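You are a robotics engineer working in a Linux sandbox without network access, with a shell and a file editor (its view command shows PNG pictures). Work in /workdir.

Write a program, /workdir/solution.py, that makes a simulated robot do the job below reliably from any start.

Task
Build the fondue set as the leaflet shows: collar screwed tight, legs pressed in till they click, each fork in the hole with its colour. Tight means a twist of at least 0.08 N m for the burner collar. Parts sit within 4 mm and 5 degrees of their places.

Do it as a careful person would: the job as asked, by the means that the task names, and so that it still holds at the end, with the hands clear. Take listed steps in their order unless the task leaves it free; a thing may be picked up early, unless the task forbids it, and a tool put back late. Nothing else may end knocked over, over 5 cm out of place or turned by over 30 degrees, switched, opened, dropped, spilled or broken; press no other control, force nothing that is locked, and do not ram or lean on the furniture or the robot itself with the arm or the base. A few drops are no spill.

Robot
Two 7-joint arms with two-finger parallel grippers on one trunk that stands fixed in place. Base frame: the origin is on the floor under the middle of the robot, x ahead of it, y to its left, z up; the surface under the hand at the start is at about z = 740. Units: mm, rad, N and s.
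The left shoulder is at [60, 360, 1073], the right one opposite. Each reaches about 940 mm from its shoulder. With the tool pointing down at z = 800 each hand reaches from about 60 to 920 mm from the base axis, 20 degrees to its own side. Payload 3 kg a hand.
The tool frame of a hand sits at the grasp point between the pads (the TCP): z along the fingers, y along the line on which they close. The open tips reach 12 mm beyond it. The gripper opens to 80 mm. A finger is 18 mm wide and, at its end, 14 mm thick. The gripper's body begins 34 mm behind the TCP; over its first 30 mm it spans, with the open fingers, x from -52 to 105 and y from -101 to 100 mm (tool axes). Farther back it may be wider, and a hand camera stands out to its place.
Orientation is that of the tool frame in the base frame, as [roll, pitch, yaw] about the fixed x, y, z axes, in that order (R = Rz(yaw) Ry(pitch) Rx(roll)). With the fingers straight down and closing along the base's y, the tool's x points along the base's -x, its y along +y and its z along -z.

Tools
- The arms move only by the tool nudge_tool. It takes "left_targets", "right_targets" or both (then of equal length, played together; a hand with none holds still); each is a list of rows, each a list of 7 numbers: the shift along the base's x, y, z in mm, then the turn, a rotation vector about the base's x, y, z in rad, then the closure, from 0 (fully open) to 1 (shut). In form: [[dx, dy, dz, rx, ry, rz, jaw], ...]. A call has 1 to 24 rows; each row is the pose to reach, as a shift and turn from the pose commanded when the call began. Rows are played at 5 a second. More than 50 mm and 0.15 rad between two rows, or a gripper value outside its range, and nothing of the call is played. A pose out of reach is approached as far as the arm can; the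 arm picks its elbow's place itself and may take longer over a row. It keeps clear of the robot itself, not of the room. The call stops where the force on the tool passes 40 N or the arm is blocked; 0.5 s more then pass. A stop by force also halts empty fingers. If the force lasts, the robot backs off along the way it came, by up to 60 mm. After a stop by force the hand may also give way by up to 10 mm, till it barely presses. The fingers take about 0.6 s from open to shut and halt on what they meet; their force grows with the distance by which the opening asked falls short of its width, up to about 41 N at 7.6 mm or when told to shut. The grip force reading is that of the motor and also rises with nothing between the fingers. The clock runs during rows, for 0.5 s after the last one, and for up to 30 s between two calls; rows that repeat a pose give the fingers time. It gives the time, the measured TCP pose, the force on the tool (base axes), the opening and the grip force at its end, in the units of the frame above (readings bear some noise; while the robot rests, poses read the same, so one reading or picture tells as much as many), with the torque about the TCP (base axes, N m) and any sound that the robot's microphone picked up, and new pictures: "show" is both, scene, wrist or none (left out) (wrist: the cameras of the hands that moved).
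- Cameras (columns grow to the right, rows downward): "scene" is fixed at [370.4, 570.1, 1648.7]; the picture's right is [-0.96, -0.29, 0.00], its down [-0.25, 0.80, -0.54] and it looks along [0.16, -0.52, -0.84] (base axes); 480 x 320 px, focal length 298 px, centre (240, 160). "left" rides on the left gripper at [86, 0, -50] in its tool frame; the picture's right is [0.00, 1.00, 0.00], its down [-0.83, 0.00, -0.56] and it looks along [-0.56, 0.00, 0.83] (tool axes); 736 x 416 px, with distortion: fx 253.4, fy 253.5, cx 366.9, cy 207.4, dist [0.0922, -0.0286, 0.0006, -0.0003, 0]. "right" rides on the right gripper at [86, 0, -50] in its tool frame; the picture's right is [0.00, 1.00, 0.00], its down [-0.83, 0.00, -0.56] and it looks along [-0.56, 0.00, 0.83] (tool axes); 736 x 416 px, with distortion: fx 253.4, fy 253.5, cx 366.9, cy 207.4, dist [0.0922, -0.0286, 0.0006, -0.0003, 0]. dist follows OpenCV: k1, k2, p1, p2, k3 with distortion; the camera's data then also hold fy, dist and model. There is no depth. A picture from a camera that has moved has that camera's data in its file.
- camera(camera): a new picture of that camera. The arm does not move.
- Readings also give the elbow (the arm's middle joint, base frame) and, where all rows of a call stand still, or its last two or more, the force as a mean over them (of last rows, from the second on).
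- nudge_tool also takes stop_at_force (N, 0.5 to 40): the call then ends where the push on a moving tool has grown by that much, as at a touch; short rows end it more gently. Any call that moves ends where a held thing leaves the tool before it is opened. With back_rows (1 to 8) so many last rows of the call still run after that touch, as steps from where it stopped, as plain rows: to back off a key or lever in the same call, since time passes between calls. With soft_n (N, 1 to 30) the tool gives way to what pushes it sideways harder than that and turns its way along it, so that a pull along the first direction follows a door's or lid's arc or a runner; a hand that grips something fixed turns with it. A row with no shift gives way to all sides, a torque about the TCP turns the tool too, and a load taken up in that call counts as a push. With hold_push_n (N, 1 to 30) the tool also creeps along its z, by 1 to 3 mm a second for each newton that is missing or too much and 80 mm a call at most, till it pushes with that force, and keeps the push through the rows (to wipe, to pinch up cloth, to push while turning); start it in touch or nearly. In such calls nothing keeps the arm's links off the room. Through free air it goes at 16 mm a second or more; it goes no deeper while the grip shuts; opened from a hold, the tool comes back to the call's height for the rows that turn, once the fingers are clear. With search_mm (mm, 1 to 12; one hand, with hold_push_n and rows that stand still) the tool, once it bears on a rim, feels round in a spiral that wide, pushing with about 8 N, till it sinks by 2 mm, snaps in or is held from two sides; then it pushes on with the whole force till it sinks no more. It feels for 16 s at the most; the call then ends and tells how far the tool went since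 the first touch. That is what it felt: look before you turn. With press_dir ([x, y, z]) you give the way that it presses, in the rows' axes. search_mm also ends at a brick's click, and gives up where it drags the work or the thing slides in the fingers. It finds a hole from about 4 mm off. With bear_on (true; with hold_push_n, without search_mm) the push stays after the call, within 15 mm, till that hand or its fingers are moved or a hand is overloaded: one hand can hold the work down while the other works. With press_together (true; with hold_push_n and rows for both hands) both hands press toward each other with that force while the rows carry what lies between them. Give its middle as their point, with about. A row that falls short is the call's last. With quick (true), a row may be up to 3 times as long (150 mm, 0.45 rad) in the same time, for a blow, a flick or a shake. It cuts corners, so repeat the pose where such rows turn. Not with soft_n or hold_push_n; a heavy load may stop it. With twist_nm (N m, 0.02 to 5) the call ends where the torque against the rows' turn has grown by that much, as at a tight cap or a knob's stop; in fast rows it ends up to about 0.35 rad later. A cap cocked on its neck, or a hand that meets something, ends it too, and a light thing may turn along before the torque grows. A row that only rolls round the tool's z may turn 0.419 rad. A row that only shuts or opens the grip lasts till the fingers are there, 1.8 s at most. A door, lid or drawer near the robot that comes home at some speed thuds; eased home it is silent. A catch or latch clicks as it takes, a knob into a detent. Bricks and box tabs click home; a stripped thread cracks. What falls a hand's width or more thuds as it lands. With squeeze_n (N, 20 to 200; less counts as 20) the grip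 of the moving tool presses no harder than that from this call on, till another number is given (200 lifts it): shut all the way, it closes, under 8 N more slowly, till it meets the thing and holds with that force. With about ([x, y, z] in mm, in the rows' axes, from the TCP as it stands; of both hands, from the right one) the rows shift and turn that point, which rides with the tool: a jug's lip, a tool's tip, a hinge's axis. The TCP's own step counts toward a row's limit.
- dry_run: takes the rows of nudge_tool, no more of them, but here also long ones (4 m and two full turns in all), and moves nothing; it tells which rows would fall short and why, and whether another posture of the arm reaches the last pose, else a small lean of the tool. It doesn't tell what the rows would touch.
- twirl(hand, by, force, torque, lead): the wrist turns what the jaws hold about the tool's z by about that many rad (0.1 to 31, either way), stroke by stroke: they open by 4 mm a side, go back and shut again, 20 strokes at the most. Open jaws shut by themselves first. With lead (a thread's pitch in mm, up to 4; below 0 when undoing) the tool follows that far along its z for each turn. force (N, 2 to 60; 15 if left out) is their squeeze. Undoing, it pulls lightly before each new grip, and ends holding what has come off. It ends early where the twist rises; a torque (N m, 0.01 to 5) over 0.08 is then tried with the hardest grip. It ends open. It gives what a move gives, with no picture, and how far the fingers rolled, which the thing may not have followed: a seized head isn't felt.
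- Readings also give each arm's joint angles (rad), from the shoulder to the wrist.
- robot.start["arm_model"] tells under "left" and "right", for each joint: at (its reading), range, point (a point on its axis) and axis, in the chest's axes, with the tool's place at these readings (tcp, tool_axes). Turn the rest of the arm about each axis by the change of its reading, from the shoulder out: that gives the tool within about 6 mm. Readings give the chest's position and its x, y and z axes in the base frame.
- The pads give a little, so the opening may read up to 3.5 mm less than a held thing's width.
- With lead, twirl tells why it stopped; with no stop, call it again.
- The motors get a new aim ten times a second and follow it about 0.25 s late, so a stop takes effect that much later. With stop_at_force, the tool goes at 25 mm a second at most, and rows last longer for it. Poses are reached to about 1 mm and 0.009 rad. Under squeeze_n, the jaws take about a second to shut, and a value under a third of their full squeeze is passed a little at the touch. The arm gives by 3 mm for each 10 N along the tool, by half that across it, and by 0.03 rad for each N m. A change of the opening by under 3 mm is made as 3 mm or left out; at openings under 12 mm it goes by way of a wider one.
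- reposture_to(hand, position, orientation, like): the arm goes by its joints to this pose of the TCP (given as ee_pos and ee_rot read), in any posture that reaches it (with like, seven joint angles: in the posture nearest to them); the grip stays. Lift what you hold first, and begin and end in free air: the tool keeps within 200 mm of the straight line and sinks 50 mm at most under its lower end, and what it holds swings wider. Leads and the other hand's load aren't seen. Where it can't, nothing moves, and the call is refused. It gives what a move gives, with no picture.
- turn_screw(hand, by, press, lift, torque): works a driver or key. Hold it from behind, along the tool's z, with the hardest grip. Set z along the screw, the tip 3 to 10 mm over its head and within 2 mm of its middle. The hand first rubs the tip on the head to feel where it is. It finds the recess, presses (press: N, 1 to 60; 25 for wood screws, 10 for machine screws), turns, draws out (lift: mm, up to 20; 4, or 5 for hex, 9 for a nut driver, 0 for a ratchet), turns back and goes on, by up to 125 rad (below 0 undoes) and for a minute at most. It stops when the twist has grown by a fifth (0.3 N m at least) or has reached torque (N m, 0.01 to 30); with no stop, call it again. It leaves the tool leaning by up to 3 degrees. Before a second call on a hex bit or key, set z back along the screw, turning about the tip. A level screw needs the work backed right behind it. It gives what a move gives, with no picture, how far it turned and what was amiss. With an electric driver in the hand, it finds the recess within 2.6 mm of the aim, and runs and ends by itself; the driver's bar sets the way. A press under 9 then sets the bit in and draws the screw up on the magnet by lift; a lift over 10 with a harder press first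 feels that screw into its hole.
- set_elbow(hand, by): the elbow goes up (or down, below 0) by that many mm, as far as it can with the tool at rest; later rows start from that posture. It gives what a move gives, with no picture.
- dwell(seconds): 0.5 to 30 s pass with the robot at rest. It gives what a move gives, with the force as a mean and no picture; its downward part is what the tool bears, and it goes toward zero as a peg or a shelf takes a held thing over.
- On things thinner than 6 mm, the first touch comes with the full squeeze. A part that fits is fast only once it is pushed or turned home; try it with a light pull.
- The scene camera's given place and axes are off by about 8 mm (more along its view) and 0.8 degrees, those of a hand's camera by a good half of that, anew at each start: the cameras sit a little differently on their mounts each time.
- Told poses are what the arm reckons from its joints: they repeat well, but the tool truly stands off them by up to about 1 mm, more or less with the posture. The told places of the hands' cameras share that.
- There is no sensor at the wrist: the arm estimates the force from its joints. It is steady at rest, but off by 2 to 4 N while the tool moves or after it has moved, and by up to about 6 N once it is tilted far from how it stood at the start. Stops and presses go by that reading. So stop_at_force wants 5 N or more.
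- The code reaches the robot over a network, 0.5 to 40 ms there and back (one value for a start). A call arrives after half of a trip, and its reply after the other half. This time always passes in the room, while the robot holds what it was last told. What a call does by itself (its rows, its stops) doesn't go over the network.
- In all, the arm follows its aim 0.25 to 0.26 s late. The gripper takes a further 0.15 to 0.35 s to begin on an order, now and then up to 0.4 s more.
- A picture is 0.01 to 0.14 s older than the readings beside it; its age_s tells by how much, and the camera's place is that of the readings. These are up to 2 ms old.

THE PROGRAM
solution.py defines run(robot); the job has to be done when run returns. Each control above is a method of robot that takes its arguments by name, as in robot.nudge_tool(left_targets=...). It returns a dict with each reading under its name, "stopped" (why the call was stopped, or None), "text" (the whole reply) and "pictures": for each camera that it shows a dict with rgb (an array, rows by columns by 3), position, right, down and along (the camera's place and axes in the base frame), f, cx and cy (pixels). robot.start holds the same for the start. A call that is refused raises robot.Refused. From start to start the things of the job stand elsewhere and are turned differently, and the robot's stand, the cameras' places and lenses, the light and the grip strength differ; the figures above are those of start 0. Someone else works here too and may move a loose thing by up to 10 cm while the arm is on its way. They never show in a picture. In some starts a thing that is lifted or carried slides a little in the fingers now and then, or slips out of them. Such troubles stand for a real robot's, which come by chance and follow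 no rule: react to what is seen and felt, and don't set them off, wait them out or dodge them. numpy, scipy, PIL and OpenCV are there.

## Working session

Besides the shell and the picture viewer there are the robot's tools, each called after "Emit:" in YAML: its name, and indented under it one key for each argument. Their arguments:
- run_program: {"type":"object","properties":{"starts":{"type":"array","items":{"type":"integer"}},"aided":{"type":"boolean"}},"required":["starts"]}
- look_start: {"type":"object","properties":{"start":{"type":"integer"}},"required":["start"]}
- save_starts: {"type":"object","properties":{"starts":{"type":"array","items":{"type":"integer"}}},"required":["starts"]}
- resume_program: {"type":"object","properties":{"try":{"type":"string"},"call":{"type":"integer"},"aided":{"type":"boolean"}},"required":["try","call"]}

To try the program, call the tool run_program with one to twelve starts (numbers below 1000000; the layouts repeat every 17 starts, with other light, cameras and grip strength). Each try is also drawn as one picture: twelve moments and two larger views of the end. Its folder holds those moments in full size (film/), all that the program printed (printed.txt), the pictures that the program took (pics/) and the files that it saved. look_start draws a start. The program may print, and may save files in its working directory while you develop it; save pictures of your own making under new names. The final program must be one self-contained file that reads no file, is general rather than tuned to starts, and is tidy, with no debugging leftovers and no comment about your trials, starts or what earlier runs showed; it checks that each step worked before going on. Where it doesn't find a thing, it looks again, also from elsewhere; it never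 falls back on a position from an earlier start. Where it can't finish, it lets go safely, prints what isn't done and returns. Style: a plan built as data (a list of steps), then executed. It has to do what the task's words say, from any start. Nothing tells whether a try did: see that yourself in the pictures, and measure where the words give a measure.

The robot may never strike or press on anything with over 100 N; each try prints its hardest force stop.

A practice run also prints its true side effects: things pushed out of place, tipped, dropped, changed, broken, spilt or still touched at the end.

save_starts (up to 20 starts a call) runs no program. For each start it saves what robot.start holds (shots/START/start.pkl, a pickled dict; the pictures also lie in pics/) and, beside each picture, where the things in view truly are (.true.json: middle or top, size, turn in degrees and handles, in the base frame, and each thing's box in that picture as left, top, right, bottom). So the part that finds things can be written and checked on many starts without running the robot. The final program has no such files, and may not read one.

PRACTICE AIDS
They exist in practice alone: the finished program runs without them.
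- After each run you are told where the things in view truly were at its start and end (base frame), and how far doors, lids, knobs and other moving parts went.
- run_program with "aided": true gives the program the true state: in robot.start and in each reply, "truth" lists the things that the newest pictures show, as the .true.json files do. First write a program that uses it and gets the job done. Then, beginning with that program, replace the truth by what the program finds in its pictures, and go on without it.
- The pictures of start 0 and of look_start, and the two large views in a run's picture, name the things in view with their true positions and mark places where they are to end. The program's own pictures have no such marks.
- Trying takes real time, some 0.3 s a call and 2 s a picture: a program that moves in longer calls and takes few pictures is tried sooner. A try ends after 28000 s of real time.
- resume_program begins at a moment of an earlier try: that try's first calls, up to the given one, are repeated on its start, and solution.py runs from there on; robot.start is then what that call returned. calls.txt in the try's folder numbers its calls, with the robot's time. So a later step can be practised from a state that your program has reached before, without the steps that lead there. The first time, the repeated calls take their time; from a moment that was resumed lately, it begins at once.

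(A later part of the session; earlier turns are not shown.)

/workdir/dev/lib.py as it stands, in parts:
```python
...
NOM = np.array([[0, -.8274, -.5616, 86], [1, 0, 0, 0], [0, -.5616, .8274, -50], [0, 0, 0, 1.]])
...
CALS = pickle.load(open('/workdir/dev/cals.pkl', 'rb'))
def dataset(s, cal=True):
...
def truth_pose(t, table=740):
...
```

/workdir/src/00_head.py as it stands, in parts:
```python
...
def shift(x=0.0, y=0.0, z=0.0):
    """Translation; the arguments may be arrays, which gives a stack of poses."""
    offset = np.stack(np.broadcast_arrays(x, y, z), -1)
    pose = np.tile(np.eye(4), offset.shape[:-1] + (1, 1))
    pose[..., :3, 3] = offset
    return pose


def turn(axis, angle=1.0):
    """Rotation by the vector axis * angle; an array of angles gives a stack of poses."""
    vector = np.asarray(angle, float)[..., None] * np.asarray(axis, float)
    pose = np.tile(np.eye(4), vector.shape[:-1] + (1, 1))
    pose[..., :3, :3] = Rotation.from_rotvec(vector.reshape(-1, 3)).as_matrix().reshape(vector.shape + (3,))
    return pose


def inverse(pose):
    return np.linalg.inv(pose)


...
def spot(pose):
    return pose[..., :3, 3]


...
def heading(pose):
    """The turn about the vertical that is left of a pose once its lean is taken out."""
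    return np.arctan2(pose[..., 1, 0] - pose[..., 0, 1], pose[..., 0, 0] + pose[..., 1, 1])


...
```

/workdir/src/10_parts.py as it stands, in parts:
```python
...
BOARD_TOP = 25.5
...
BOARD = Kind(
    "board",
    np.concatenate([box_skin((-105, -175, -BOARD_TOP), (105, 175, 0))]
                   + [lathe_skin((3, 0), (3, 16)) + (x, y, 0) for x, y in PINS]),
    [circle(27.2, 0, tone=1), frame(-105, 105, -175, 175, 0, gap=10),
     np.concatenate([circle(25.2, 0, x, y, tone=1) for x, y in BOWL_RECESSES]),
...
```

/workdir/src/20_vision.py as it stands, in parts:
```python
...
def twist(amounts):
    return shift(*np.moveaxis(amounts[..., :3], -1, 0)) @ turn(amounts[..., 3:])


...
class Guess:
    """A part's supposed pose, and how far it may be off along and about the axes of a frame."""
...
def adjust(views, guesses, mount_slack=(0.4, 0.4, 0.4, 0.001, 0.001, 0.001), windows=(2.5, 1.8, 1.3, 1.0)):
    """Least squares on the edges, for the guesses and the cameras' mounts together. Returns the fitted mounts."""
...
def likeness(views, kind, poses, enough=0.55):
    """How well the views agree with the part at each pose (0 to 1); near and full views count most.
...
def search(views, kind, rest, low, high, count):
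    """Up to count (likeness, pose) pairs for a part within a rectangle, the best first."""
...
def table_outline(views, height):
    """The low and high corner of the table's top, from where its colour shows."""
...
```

```bash
cd /workdir; head -16 runs/008_start0/printed.txt; ls runs/008_start0/pics; python3 -c "
import cv2,glob
f=sorted(glob.glob('runs/008_start0/pics/*right.png'))[-1]
cv2.imwrite('tmp/a.png',cv2.imread(f)[::-1,::-1])"
```

```text
down want [ 0.09 -0.2   0.    2.62  0.    0.73  0.09] [0.42] pathleeway 0.42 rows 8 t 2.4 
     got [ 0.09 -0.2   0.01  2.62  0.    0.73  0.09] err [ 0.2  0.  -0.1] [ 0.06  0.   -0.04] None 
flip want [ 0.14 -0.2  -0.05  2.62 -0.01  0.73 -3.04] [0.42] pathleeway 0.42 rows 62 t 14.2 
     got [ 0.42 -0.22 -0.34  2.62 -0.1   0.73 -2.97] err [-0.5 -0.1  0.2] [ 0.46  0.   -0.5 ] None 
horiz cam down want [ 0.44 -0.03 -0.1   2.48  2.81  0.91 -2.94] [0.05] pathleeway 0.05 rows 57 t 13.3 
     got [ 0.67 -0.03 -0.33  2.48  2.81  0.91 -2.94] err [-0.4  0.5  0.3] [-0.02 -0.    0.  ] None 
  lower want [ 0.42  0.07 -0.09  2.5   2.83  1.02 -2.97] [0.03] pathleeway 0.03 rows 5 t 1.7 
     got [ 0.66  0.07 -0.32  2.5   2.83  1.02 -2.96] err [ 0.  -0.1 -0.3] [-0.02  0.    0.  ] None 
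down want [ 0.09 -0.2   0.    2.62  0.    0.73  0.09] [0.42] pathleeway 0.04 rows 60 t 13.9 
     got [ 0.39 -0.21 -0.3   2.62 -0.09  0.73  0.16] err [-0.2 -0.4 -0.6] [-0.16 -0.4   0.16] None 
horiz cam up want [ 0.34 -0.03 -0.    2.48  2.81  0.91  0.21] [0.05] pathleeway 0.05 rows 57 t 13.2 
     got [ 0.62 -0.03 -0.28  2.48  2.81  0.91  0.2 ] err [ 0.1  1.1 -1. ] [ 0.02 -0.01  0.24] None 
horiz cam up az0 want [ 0.53 -0.    0.    2.47 -2.49  1.   -0.39] [0.37] pathleeway 0.06 rows 104 t 23.6 
     got [ 0.89 -0.   -0.36  2.47 -2.5   1.   -0.38] err [ 0.3  0.5 -0.2] [0.17 0.06 0.16] None 
down want [ 0.09 -0.2   0.    2.62  0.    0.73  0.09] [0.42] pathleeway 0.37 rows 49 t 11.6 
     got [ 0.81 -0.27 -0.73  2.61 -0.27  0.75  0.29] err [ 0.2 -0.1  0.8] [-0.56  0.3   1.06] None 
000_left.json
000_left.png
000_right.json
000_right.png
000_scene.json
000_scene.png
063_right.json
063_right.png
```

View /workdir/tmp/a.png

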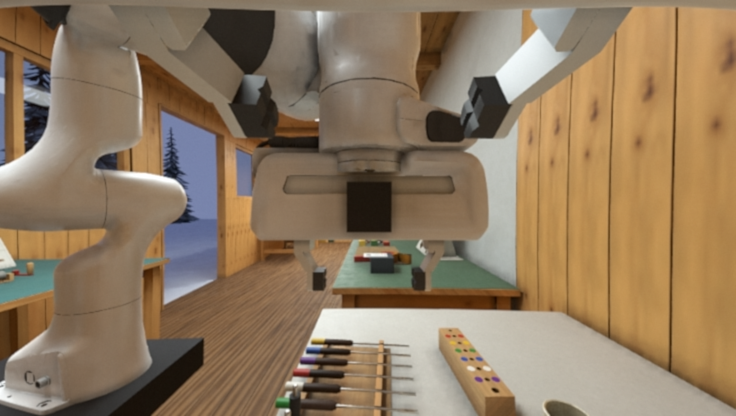

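```bash
cd /workdir; cat >> src/20_vision.py <<'E'


def calibrate(views, board_poses):
    """Fits the board and the cameras' mounts to all views, from each first guess. Returns (likeness, board, mounts)."""
    results, nominal = [], [view.mount for view in views]
    for pose in board_poses:
        guess = Guess(BOARD, pose, (20, 20, 10, 0.001, 0.001, 0.1))
        mounts = adjust(views, [guess], (8, 8, 15, 0.02, 0.02, 0.02), (14, 12, 10, 8, 6, 4, 3, 2, 1.5, 1))
        for view in views:
            view.mount = mounts[view.hand]
        results.append((likeness(views, BOARD, guess.best), guess.best, mounts))
        for view, mount in zip(views, nominal):
            view.mount = mount
    return max(results, key=lambda result: result[0])
E
cat > dev/t10.py <<'E'
from lib import *
for s in map(int,sys.argv[1:]):
    V,T=dataset(s,False); W=V[:8]; C=[v for v in V if v.tag=='cal']; B=[truth_pose(t) for t in T if t['name']=='fondue board'][0][1]
    t=time.time(); lo,hi=table_outline(W,740)
    F=search(W,BOARD,shift(z=740+BOARD_TOP),lo,hi,2)
    m,p,M=calibrate(C,[F[0][1],F[0][1]@turn(Z,np.pi)])
    e=[(spot(inverse(NOM@twist(np.r_[c[:3],c[3:]/100]))@M[h])) for h,c in(('left',CALS[s][4:10]),('right',CALS[s][10:16]))]
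    print(s,[(round(float(a),2),(spot(q)-spot(B))[:2].round().tolist(),round(heading(q)-heading(B),2).item()) for a,q in F],round(m,2),spot(p)-spot(B),*e,f'{time.time()-t:.0f}s',flush=True)
E
cd dev; export OMP_NUM_THREADS=1 OPENBLAS_NUM_THREADS=1; (python3 t10.py 0 1 2 3 4 5 6 7 8 > ../tmp/o1 2>&1 & python3 t10.py 9 10 11 12 13 14 15 16 > ../tmp/o2 2>&1; wait); cat ../tmp/o1 ../tmp/o2
```

```text
0 [(0.38, [1.0, -3.0], 0.0), (0.25, [2.0, -5.0], -3.14)] 0.67 [-0.16  0.14 -0.18] [-0.17  0.24 -0.04] [-0.27 -0.21 -0.06] 8s
1 [(0.34, [2.0, -2.0], 0.0), (0.21, [2.0, -4.0], -3.14)] 0.6 [-0.04  0.56  0.13] [-0.3   0.54  0.03] [-0.47 -0.25  0.04] 7s
2 [(0.53, [-1.0, 2.0], -0.0), (0.31, [-0.0, 2.0], 3.14)] 0.66 [ 0.18  0.61 -0.05] [0.05 0.16 0.02] [0.02 0.   0.03] 7s
3 [(0.53, [1.0, -2.0], 0.0), (0.34, [1.0, -1.0], -3.14)] 0.63 [0.49 0.99 0.65] [-0.23  0.36 -0.14] [-0.6  -0.51  0.09] 6s
4 [(0.48, [3.0, 3.0], -0.0), (0.3, [2.0, 3.0], 3.14)] 0.63 [-0.11 -0.46 -0.55] [-0.19 -0.06 -0.13] [ 0.01  0.1  -0.03] 8s
5 [(0.36, [1.0, 4.0], 0.01), (0.25, [1.0, 5.0], 3.15)] 0.57 [0.4  0.57 0.22] [0.06 0.01 0.  ] [ 0.03 -0.06 -0.03] 7s
6 [(0.53, [-2.0, 1.0], 0.01), (0.31, [-3.0, 0.0], -3.13)] 0.57 [-0.03  0.43  0.15] [-0.28  0.24  0.03] [-0.31 -0.3   0.05] 7s
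7 [(0.61, [-1.0, -3.0], 0.01), (0.36, [-2.0, -3.0], 3.15)] 0.67 [-0.5  -0.11 -0.7 ] [ 0.07 -0.01 -0.05] [ 0.03  0.05 -0.03] 7s
8 [(0.39, [-1.0, 6.0], 0.0), (0.26, [-2.0, 6.0], -3.14)] 0.59 [-0.65  0.05 -0.36] [-0.12  0.11  0.06] [-0.12 -0.05  0.08] 7s
9 [(0.33, [-3.0, -1.0], 0.01), (0.22, [-3.0, -0.0], -3.13)] 0.57 [0.18 0.19 0.34] [-0.06 -0.01  0.14] [0.04 0.11 0.18] 7s
10 [(0.44, [-3.0, 1.0], 0.01), (0.28, [-3.0, 1.0], -3.13)] 0.64 [-0.21 -0.02  0.16] [ 0.17 -0.19  0.12] [0.35 0.31 0.21] 7s
11 [(0.44, [-1.0, 2.0], -0.0), (0.27, [-1.0, 2.0], 3.14)] 0.61 [-0.23 -0.16  0.31] [ 0.1  -0.02  0.17] [0.   0.06 0.14] 7s
12 [(0.6, [2.0, 4.0], -0.01), (0.35, [2.0, 3.0], 3.14)] 0.64 [0.4  0.33 0.14] [ 0.04  0.12 -0.05] [-0.06 -0.12 -0.04] 7s
13 [(0.45, [1.0, 4.0], 0.0), (0.32, [1.0, 5.0], -3.14)] 0.67 [-0.56 -0.01 -0.36] [ 0.   -0.02 -0.1 ] [ 0.24  0.18 -0.04] 6s
14 [(0.3, [-3.0, 13.0], 0.0), (0.2, [-2.0, 13.0], 3.15)] 0.63 [-0.23  0.22  0.11] [-0.07  0.1  -0.05] [-0.08 -0.09 -0.09] 7s
15 [(0.43, [2.0, -3.0], 0.0), (0.26, [1.0, -3.0], -3.13)] 0.67 [-0.3   0.16  0.57] [0.2  0.08 0.19] [0.04 0.01 0.11] 7s
16 [(0.28, [-1.0, 7.0], 0.01), (0.2, [1.0, 4.0], -3.11)] 0.65 [ 0.11  0.22 -0.29] [ 0.09 -0.27  0.06] [0.22 0.31 0.05] 8s
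```

```bash
cd /workdir && ls -la . src dev runs
```

```text
.:
total 84
drwxr-xr-x 10 agent agent  4096 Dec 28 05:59 .
drwxr-xr-x 22 root  root   4096 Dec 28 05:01 ..
drwxr-xr-x  2 agent agent  4096 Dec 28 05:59 __pycache__
drwxr-xr-x  2 agent agent  4096 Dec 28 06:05 dev
drwxr-xr-x  2 agent agent  4096 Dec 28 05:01 pics
drwxr-xr-x 24 agent agent  4096 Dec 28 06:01 runs
drwxr-xr-x 19 agent agent  4096 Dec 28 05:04 shots
-rw-r--r--  1 agent agent 39683 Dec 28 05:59 solution.py
drwxr-xr-x  2 agent agent  4096 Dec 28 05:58 src
drwxr-xr-x  3 agent agent  4096 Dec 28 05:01 start0
drwxr-xr-x  2 agent agent  4096 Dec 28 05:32 tmp

dev:
total 176
drwxr-xr-x  2 agent agent  4096 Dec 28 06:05 .
drwxr-xr-x 10 agent agent  4096 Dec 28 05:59 ..
-rw-r--r--  1 agent agent  1876 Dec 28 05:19 base0.py
-rwxr-xr-x  1 agent agent   152 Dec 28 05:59 build.sh
-rw-r--r--  1 agent agent   340 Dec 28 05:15 cal0.pkl
-rw-r--r--  1 agent agent  2842 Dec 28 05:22 cals.pkl
-rw-r--r--  1 agent agent  1495 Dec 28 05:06 cam0.py
-rw-r--r--  1 agent agent   422 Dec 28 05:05 e1.py
-rw-r--r--  1 agent agent  1725 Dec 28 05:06 e2.py
-rw-r--r--  1 agent agent  1662 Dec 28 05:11 e3.py
-rw-r--r--  1 agent agent  1606 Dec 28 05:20 e4.py
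-rw-r--r--  1 agent agent  2199 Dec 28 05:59 e5.py
-rw-r--r--  1 agent agent  3095 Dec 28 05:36 lib.py
-rw-r--r--  1 agent agent  1531 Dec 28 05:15 m1.py
-rw-r--r--  1 agent agent  2583 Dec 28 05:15 m2.py
-rw-r--r--  1 agent agent  1980 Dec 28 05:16 m3.py
-rw-r--r--  1 agent agent  1491 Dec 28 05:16 m4.py
-rw-r--r--  1 agent agent  1623 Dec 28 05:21 m5.py
-rw-r--r--  1 agent agent  3580 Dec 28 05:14 meas.py
-rw-r--r--  1 agent agent 48062 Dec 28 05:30 pos.pkl
-rw-r--r--  1 agent agent  1734 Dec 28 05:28 t1.py
-rw-r--r--  1 agent agent   651 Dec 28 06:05 t10.py
-rw-r--r--  1 agent agent  1530 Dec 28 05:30 t2.py
-rw-r--r--  1 agent agent   792 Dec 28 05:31 t3.py
-rw-r--r--  1 agent agent   706 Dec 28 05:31 t4.py
-rw-r--r--  1 agent agent  1370 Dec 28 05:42 t5.py
-rw-r--r--  1 agent agent   557 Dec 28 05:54 t6.py
-rw-r--r--  1 agent agent   773 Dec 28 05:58 t7.py
-rw-r--r--  1 agent agent  1193 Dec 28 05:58 t8.py
-rw-r--r--  1 agent agent   445 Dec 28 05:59 t9.py
-rw-r--r--  1 agent agent   215 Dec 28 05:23 v1.py
-rw-r--r--  1 agent agent   748 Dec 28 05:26 v2.py
-rw-r--r--  1 agent agent   256 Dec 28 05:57 v3.py

runs:
total 96
drwxr-xr-x 24 agent agent 4096 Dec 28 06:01 .
drwxr-xr-x 10 agent agent 4096 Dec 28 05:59 ..
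drwxr-xr-x  3 agent agent 4096 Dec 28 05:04 002_start1
drwxr-xr-x  4 agent agent 4096 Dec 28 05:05 003_start0
drwxr-xr-x  4 agent agent 4096 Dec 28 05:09 004_start0
drwxr-xr-x  4 agent agent 4096 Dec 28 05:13 005_start0
drwxr-xr-x  4 agent agent 4096 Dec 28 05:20 006_start0
drwxr-xr-x  4 agent agent 4096 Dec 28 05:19 006_start1
drwxr-xr-x  4 agent agent 4096 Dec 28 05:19 006_start2
drwxr-xr-x  4 agent agent 4096 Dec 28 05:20 006_start3
drwxr-xr-x  4 agent agent 4096 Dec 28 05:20 006_start4
drwxr-xr-x  4 agent agent 4096 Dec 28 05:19 006_start5
drwxr-xr-x  4 agent agent 4096 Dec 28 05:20 006_start6
drwxr-xr-x  4 agent agent 4096 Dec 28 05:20 006_start7
drwxr-xr-x  4 agent agent 4096 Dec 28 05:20 006_start8
drwxr-xr-x  4 agent agent 4096 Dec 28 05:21 007_start10
drwxr-xr-x  4 agent agent 4096 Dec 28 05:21 007_start11
drwxr-xr-x  4 agent agent 4096 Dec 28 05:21 007_start12
drwxr-xr-x  4 agent agent 4096 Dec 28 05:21 007_start13
drwxr-xr-x  4 agent agent 4096 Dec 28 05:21 007_start14
drwxr-xr-x  4 agent agent 4096 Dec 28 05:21 007_start15
drwxr-xr-x  4 agent agent 4096 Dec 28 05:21 007_start16
drwxr-xr-x  4 agent agent 4096 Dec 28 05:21 007_start9
drwxr-xr-x  4 agent agent 4096 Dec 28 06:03 008_start0

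src:
total 56
drwxr-xr-x  2 agent agent  4096 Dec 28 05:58 .
drwxr-xr-x 10 agent agent  4096 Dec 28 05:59 ..
-rw-r--r--  1 agent agent  3637 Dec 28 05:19 00_head.py
-rw-r--r--  1 agent agent  8691 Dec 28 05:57 10_parts.py
-rw-r--r--  1 agent agent 17338 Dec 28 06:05 20_vision.py
-rw-r--r--  1 agent agent  8522 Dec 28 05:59 30_arm.py
```

```bash
cd /workdir && cat src/00_head.py src/10_parts.py
```

```text
"""Builds the fondue set in the order of its leaflet.

The hand cameras are calibrated on the board, every part is found by matching a model of its edges
and colours, and PLAN (at the end of the file) is then worked off step by step.
Lengths are in mm, angles in rad, forces in N. A pose is a 4 x 4 matrix.
"""
from dataclasses import dataclass, field
from functools import cached_property
from itertools import product

import cv2
import numpy as np
from scipy.spatial import cKDTree
from scipy.spatial.transform import Rotation

X, Y, Z = np.eye(3)


class Trouble(Exception):
    """An action did not come out as it should."""


# ------------------------------------------------------------------------------------------ geometry

def shift(x=0.0, y=0.0, z=0.0):
    """Translation; the arguments may be arrays, which gives a stack of poses."""
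    offset = np.stack(np.broadcast_arrays(x, y, z), -1)
    pose = np.tile(np.eye(4), offset.shape[:-1] + (1, 1))
    pose[..., :3, 3] = offset
    return pose


def turn(axis, angle=1.0):
    """Rotation by the vector axis * angle; an array of angles gives a stack of poses."""
    vector = np.asarray(angle, float)[..., None] * np.asarray(axis, float)
    pose = np.tile(np.eye(4), vector.shape[:-1] + (1, 1))
    pose[..., :3, :3] = Rotation.from_rotvec(vector.reshape(-1, 3)).as_matrix().reshape(vector.shape + (3,))
    return pose


def inverse(pose):
    return np.linalg.inv(pose)


def apply(pose, points):
    return rotate(pose, points) + pose[..., None, :3, 3]


def rotate(pose, vectors):
    return np.asarray(vectors) @ np.swapaxes(pose[..., :3, :3], -1, -2)


def spot(pose):
    return pose[..., :3, 3]


def length(vectors):
    return np.linalg.norm(vectors, axis=-1)


def unit(vectors):
    return vectors / np.maximum(length(vectors), 1e-9)[..., None]


def wrap(angle):
    return (angle + np.pi) % (2 * np.pi) - np.pi


def turn_between(start, end):
    """Rotation vector, in base axes, that takes one orientation to the other."""
    return Rotation.from_matrix(end[..., :3, :3] @ np.swapaxes(start[..., :3, :3], -1, -2)).as_rotvec()


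def heading(pose):
    """The turn about the vertical that is left of a pose once its lean is taken out."""
    return np.arctan2(pose[..., 1, 0] - pose[..., 0, 1], pose[..., 0, 0] + pose[..., 1, 1])


def lean(pose):
    return np.arccos(np.clip(pose[..., 2, 2], -1, 1))


def nudged(pose, offset, rotation=(0, 0, 0), pivot=None):
    """The pose turned about a pivot (its own origin by default) and shifted, both in base axes."""
    pivot = spot(pose) if pivot is None else pivot
    return shift(*(pivot + offset)) @ turn(rotation) @ shift(*-pivot) @ pose


def spread_over(start, end, gap):
    return np.linspace(start, end, max(2, int(np.ceil(np.max(length(np.atleast_1d(np.subtract(end, start)))) / gap)) + 1))


def box_skin(low, high, gap=5.0):
    """Points on the surface of a box."""
    grid = np.stack(np.meshgrid(*(spread_over(a, b, gap) for a, b in zip(low, high))), -1).reshape(-1, 3)
    return grid[(np.isclose(grid, low) | np.isclose(grid, high)).any(1)]


def hoop(radius, z, count, x=0.0, y=0.0, first=0.0):
    angle = first + np.arange(count) * 2 * np.pi / count
    return np.c_[x + radius * np.cos(angle), y + radius * np.sin(angle), np.full(count, float(z))]


def lathe_skin(*profile, gap=5.0):
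    """Points on the surface that a profile of (radius, z) corners sweeps about the z axis."""
    outline = np.concatenate([spread_over(a, b, gap) for a, b in zip(profile, profile[1:])])
    return np.concatenate([hoop(r, z, int(2 * np.pi * r / gap) + 1) for r, z in outline])


DOWN = turn(Y, np.pi)


# --------------------------------------------------------------------------------------------- parts

def edge_rows(points, tangents, facing, limb, tone):
    """Edge points: place, direction, the way the face looks, a rod's radius, and which side is brighter.

    Seen from the camera, tone +1 means brighter on the right of the direction (outside a circle or rod).
    """
    count = len(points)
    return np.c_[points, np.broadcast_to(tangents, (count, 3)), np.broadcast_to(facing, (count, 3)),
                 np.full(count, float(limb)), np.full(count, float(tone))]


def circle(radius, z, x=0.0, y=0.0, tone=0, half=0):
    """A level circle seen from above, or only its near (half=1) or far (half=-1) half."""
    radial = hoop(1, 0, int(np.clip(radius * 1.5, 8, 48)))
    return edge_rows(radial * radius + (x, y, z), np.cross(Z, radial), half * radial if half else Z, 0, tone)


def line(start, end, tone=0, facing=Z, limb=0.0, gap=5.0):
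    marks = spread_over(np.array(start, float), end, gap)
    return edge_rows((marks[1:] + marks[:-1]) / 2, unit(marks[-1] - marks[0]), facing, limb, tone)


def rod(start, end, radius, tone=0, gap=5.0):
    """The two outlines of a cylinder, wherever they lie for the camera."""
    return np.r_[line(start, end, tone, 0, radius, gap), line(end, start, tone, 0, radius, gap)]


def post(radius, low, high, x=0.0, y=0.0, tone=0, gap=5.0):
    return rod((x, y, low), (x, y, high), radius, tone, gap)


def frame(x0, x1, y0, y1, z, tone=0, gap=8.0):
    corners = [(x0, y0, z), (x1, y0, z), (x1, y1, z), (x0, y1, z)]
    return np.concatenate([line(a, b, tone, gap=gap) for a, b in zip(corners, corners[1:] + corners[:1])])


@dataclass(eq=False)
class Kind:
    """What a part looks like and how much room it takes, in its own frame."""
    name: str
    skin: np.ndarray
    outlines: list = ()
    swatches: list = ()             # (colour, points); a part without a hub is searched for by the first point
    rests: list = (np.eye(4),)      # its poses when it lies on a top at z = 0, the usual one first
    folds: int = 1                  # it looks the same so many times in a turn; 0 if it is round
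    swing: float = np.pi            # how far it may be turned either way
    hub: int = 0                    # so many of its first outlines are round about z; it is searched for by those

    @cached_property
    def edges(self):
        return np.concatenate(self.outlines).astype(np.float32)

    @cached_property
    def middle(self):
        return (self.skin.min(0) + self.skin.max(0)) / 2

    @cached_property
    def radius(self):
        return length(self.skin - self.middle).max()


BOARD_TOP = 25.5
RECESS_DEPTH = 12.0
SOCKETS = [(x, y) for x in (45.3, -45.3) for y in (45.3, -45.3)]
BOWL_RECESSES = [(x, -135.0) for x in (66.0, 0.0, -66.0)]
PINS = [(-58, 10.5), (-58, -10.5), (-88, 145), (88, 145)]
RAIL_HOLES = dict(zip(("red", "yellow", "green", "blue", "white", "purple"), np.arange(-65.0, 66, 26)))
LYING = turn(Y, -np.pi / 2)

BOARD = Kind(
    "board",
    np.concatenate([box_skin((-105, -175, -BOARD_TOP), (105, 175, 0))]
                   + [lathe_skin((3, 0), (3, 16)) + (x, y, 0) for x, y in PINS]),
    [circle(27.2, 0, tone=1), frame(-105, 105, -175, 175, 0, gap=10),
     np.concatenate([circle(25.2, 0, x, y, tone=1) for x, y in BOWL_RECESSES]),
     np.concatenate([circle(7.85, 0, x, y, tone=1) for x, y in SOCKETS]),
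     np.concatenate([circle(4.0, 0, x, y, tone=1) for x, y in SOCKETS])],
    [("wood", [(x, y, 0) for y in (-165, 165, 0) for x in (-92, 92)]),
     ("table", [(x, y, -BOARD_TOP) for x, y in ((0, 205), (0, -205), (140, 100), (140, -100), (-130, 100), (-130, -100))])],
    [shift(z=BOARD_TOP)], hub=1)

BURNER = Kind(
    "burner bowl",
    np.concatenate([lathe_skin((0, 0), (26.4, 0), (26.4, 26)), box_skin((-62, -6, 13), (-26, 6, 16)),
                    box_skin((-85, -6.5, 13), (-62, 6.5, 26))]),
    [circle(26.4, 26), circle(23.2, 26, tone=1), post(26.4, 4, 24),
     line((-60, -6, 15.7), (-29, -6, 15.7), gap=4), line((-29, 6, 15.7), (-60, 6, 15.7), gap=4),
     rod((-83, 0, 20), (-64, 0, 20), 6.9, tone=1, gap=3)],
    [("black", [(-73, 0, 24), (-79, 0, 24), (-67, 0, 24)]), ("light", [(-73, 22, 10), (-73, -22, 10), (-104, 0, 10)])], hub=2)

CUP = Kind(
    "fuel cup", lathe_skin((0, 0), (22, 0), (22, 33), (0, 33)),
    [circle(22, 33), circle(20.2, 33, tone=1), post(22, 4, 31)],
    [("blue", np.r_[[(0, 0, 33)], hoop(15, 33, 6)])], folds=0)

COLLAR = Kind(
    "burner collar", lathe_skin((29, 0), (29, 25), (12.5, 25)),
    [circle(27.6, 25), circle(12.5, 25, tone=1), post(29, 3, 20),
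     np.concatenate([circle(2.3, 25, x, y, tone=1)[::2] for x, y, _ in hoop(20.7, 0, 12)])],
    [("dim", [(0, 0, 25)]), ("light", hoop(16, 25, 4))], folds=12)

SNUFFER = Kind(
    "snuffer", lathe_skin((0, 0), (11, 0), (11, 6), (17.4, 6), (17.4, 9), (8.2, 9), (8.2, 26), (0, 26)),
    [circle(17.4, 8.8), post(8.1, 10, 25, tone=1, gap=3), circle(7.8, 9.2, tone=1, half=1), circle(7.6, 25.4, tone=1, half=-1)],
    [("black", np.r_[[(0, 0, 22)], hoop(4, 24, 3)]), ("light", hoop(28, 5, 6))], folds=0)

LEG = Kind(
    "stand leg", lathe_skin((0, 0), (3, 0), (3, 10), (6.2, 10), (6.2, 95), (3, 95), (3, 107), (0, 107)),
    [post(6.2, 12, 93, tone=1), circle(6.0, 10, tone=1, half=1), circle(6.2, 95, tone=1, half=-1), post(3, 97, 106, gap=3)],
    [("black", [(0, 0, z) for z in (52, 20, 36, 68, 84)])],
    [shift(z=7), shift(z=6.2) @ LYING], folds=0)

RING = Kind(
    "pot ring",
    np.concatenate([lathe_skin((44, 0), (76, 0), (76, 9), (44, 9), (44, 0))]
                   + [apply(turn(Z, k * np.pi / 2), box_skin((58, -6, 9), (66, 6, 17))) for k in range(4)]),
    [circle(75.8, 9, tone=1, half=-1), circle(75.9, 0, tone=1, half=1), circle(44, 9, tone=-1, half=1), circle(44, 0, tone=-1, half=-1),
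     np.concatenate([circle(3.6, 9, x, y, tone=1) for x, y in SOCKETS])],
    [("black", hoop(60, 9, 8)), ("light", np.r_[hoop(25, 0, 3), hoop(95, 0, 4)])], folds=4, hub=4)

POT = Kind(
    "cheese pot",
    np.concatenate([lathe_skin((0, 0), (54, 0), (72, 25), (72, 70.5)),
                    apply(shift(72, 0, 55) @ turn(Y, 1.41), lathe_skin((10, 0), (10, 80), (0, 80)))]),
    [circle(72, 70.5), circle(69, 70.5, tone=-1), post(71.5, 45, 68), rod((84, 0, 57), (147, 0, 67.4), 10.4, tone=1, gap=4)],
    [("black", [(x, 0, 43 + x / 6) for x in (115, 95, 138)]), ("light", np.r_[[(115, 26, 60), (115, -26, 60)], hoop(40, 70, 5)])], hub=2)

BOWL = Kind(
    "pickle bowl", lathe_skin((0, 0), (24, 0), (24, 12), (28, 24), (28, 42)),
    [circle(27.8, 41), circle(24.9, 41, tone=1), post(28, 25, 40, gap=3), post(24.3, 2, 12, gap=4)],
    [("beige", np.r_[[(0, 0, 42)], hoop(14, 42, 5)])], folds=0)

RAIL = Kind(
    "fork rail", box_skin((-100, -22, 0), (100, 22, 45)),
    [frame(-100, 100, -22, 22, 45),
     np.concatenate([circle(6.0, 45, x, y) for x in RAIL_HOLES.values() for y in (-13.5, 13.5)]),
     np.concatenate([circle(3.8, 45, x, tone=1) for x in RAIL_HOLES.values()]),
     circle(3.3, 45, -88, tone=1), circle(5.3, 45, 88, tone=1)],
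    [(colour, [(x, -13.5, 45), (x, 13.5, 45)]) for colour, x in RAIL_HOLES.items()])



def fork(colour):
    swatches = [(colour, [(0, 0, z) for z in (200, 191, 209)]), ("black", [(0, 0, z) for z in (152, 128, 178)])]
    return Kind(
        colour + " fork", lathe_skin((3.5, 0), (3.5, 25), (1.5, 30), (1.5, 120), (6.5, 122), (6.5, 215), (0, 215)),
        [post(5.9, 126, 183, tone=1), post(6.15, 187, 213), circle(6.2, 185, half=1), circle(6.0, 214.7, half=-1),
         post(1.6, 30, 116, gap=7), post(3.3, 3, 21)],
        swatches[::-1] if colour == "white" else swatches, [shift(z=20) @ LYING, shift(z=6.5) @ LYING], folds=0)


FORKS = {colour: fork(colour) for colour in RAIL_HOLES}

LEAFLET = Kind(
    "leaflet", box_skin((0, -216, -3), (306, 216, 0), gap=7),
    [frame(0, 306, -216, 216, 0, gap=14), frame(13, 72, -178, -80, 0, tone=1, gap=6)],
    [("wood", [(x, y, 0) for x in (20, 64) for y in (-105, -150)]), ("white", [(42, y, 0) for y in (-195, -62, 100)])],
    [turn(Y, -np.pi / 3)], swing=0.4)

BLOCK_HOLES = [shift(x, 0, 7) for x in (-54, -18, 18, 54)]
LEG_BLOCK = Kind(
    "leg block", box_skin((-72, -22, 0), (72, 22, 17)),
    [frame(-72, 72, -22, 22, 17)] + [LEG.edges + np.r_[spot(hole), np.zeros(8)] for hole in BLOCK_HOLES],
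    [("black", [(x, 0, z) for z in (80, 35) for x in (-18, 54, -54, 18)]), ("wood", [(x, y, 17) for x in (-36, 36) for y in (-15, 15)])],
    swing=np.pi / 2)

FORK_RACK = Kind("fork rack", np.concatenate([box_skin((-42, -105, 0), (88, 105, 6))]
                                             + [box_skin((x, -105, 6), (x + 10, 105, 21)) for x in (-42, 78)]))
```

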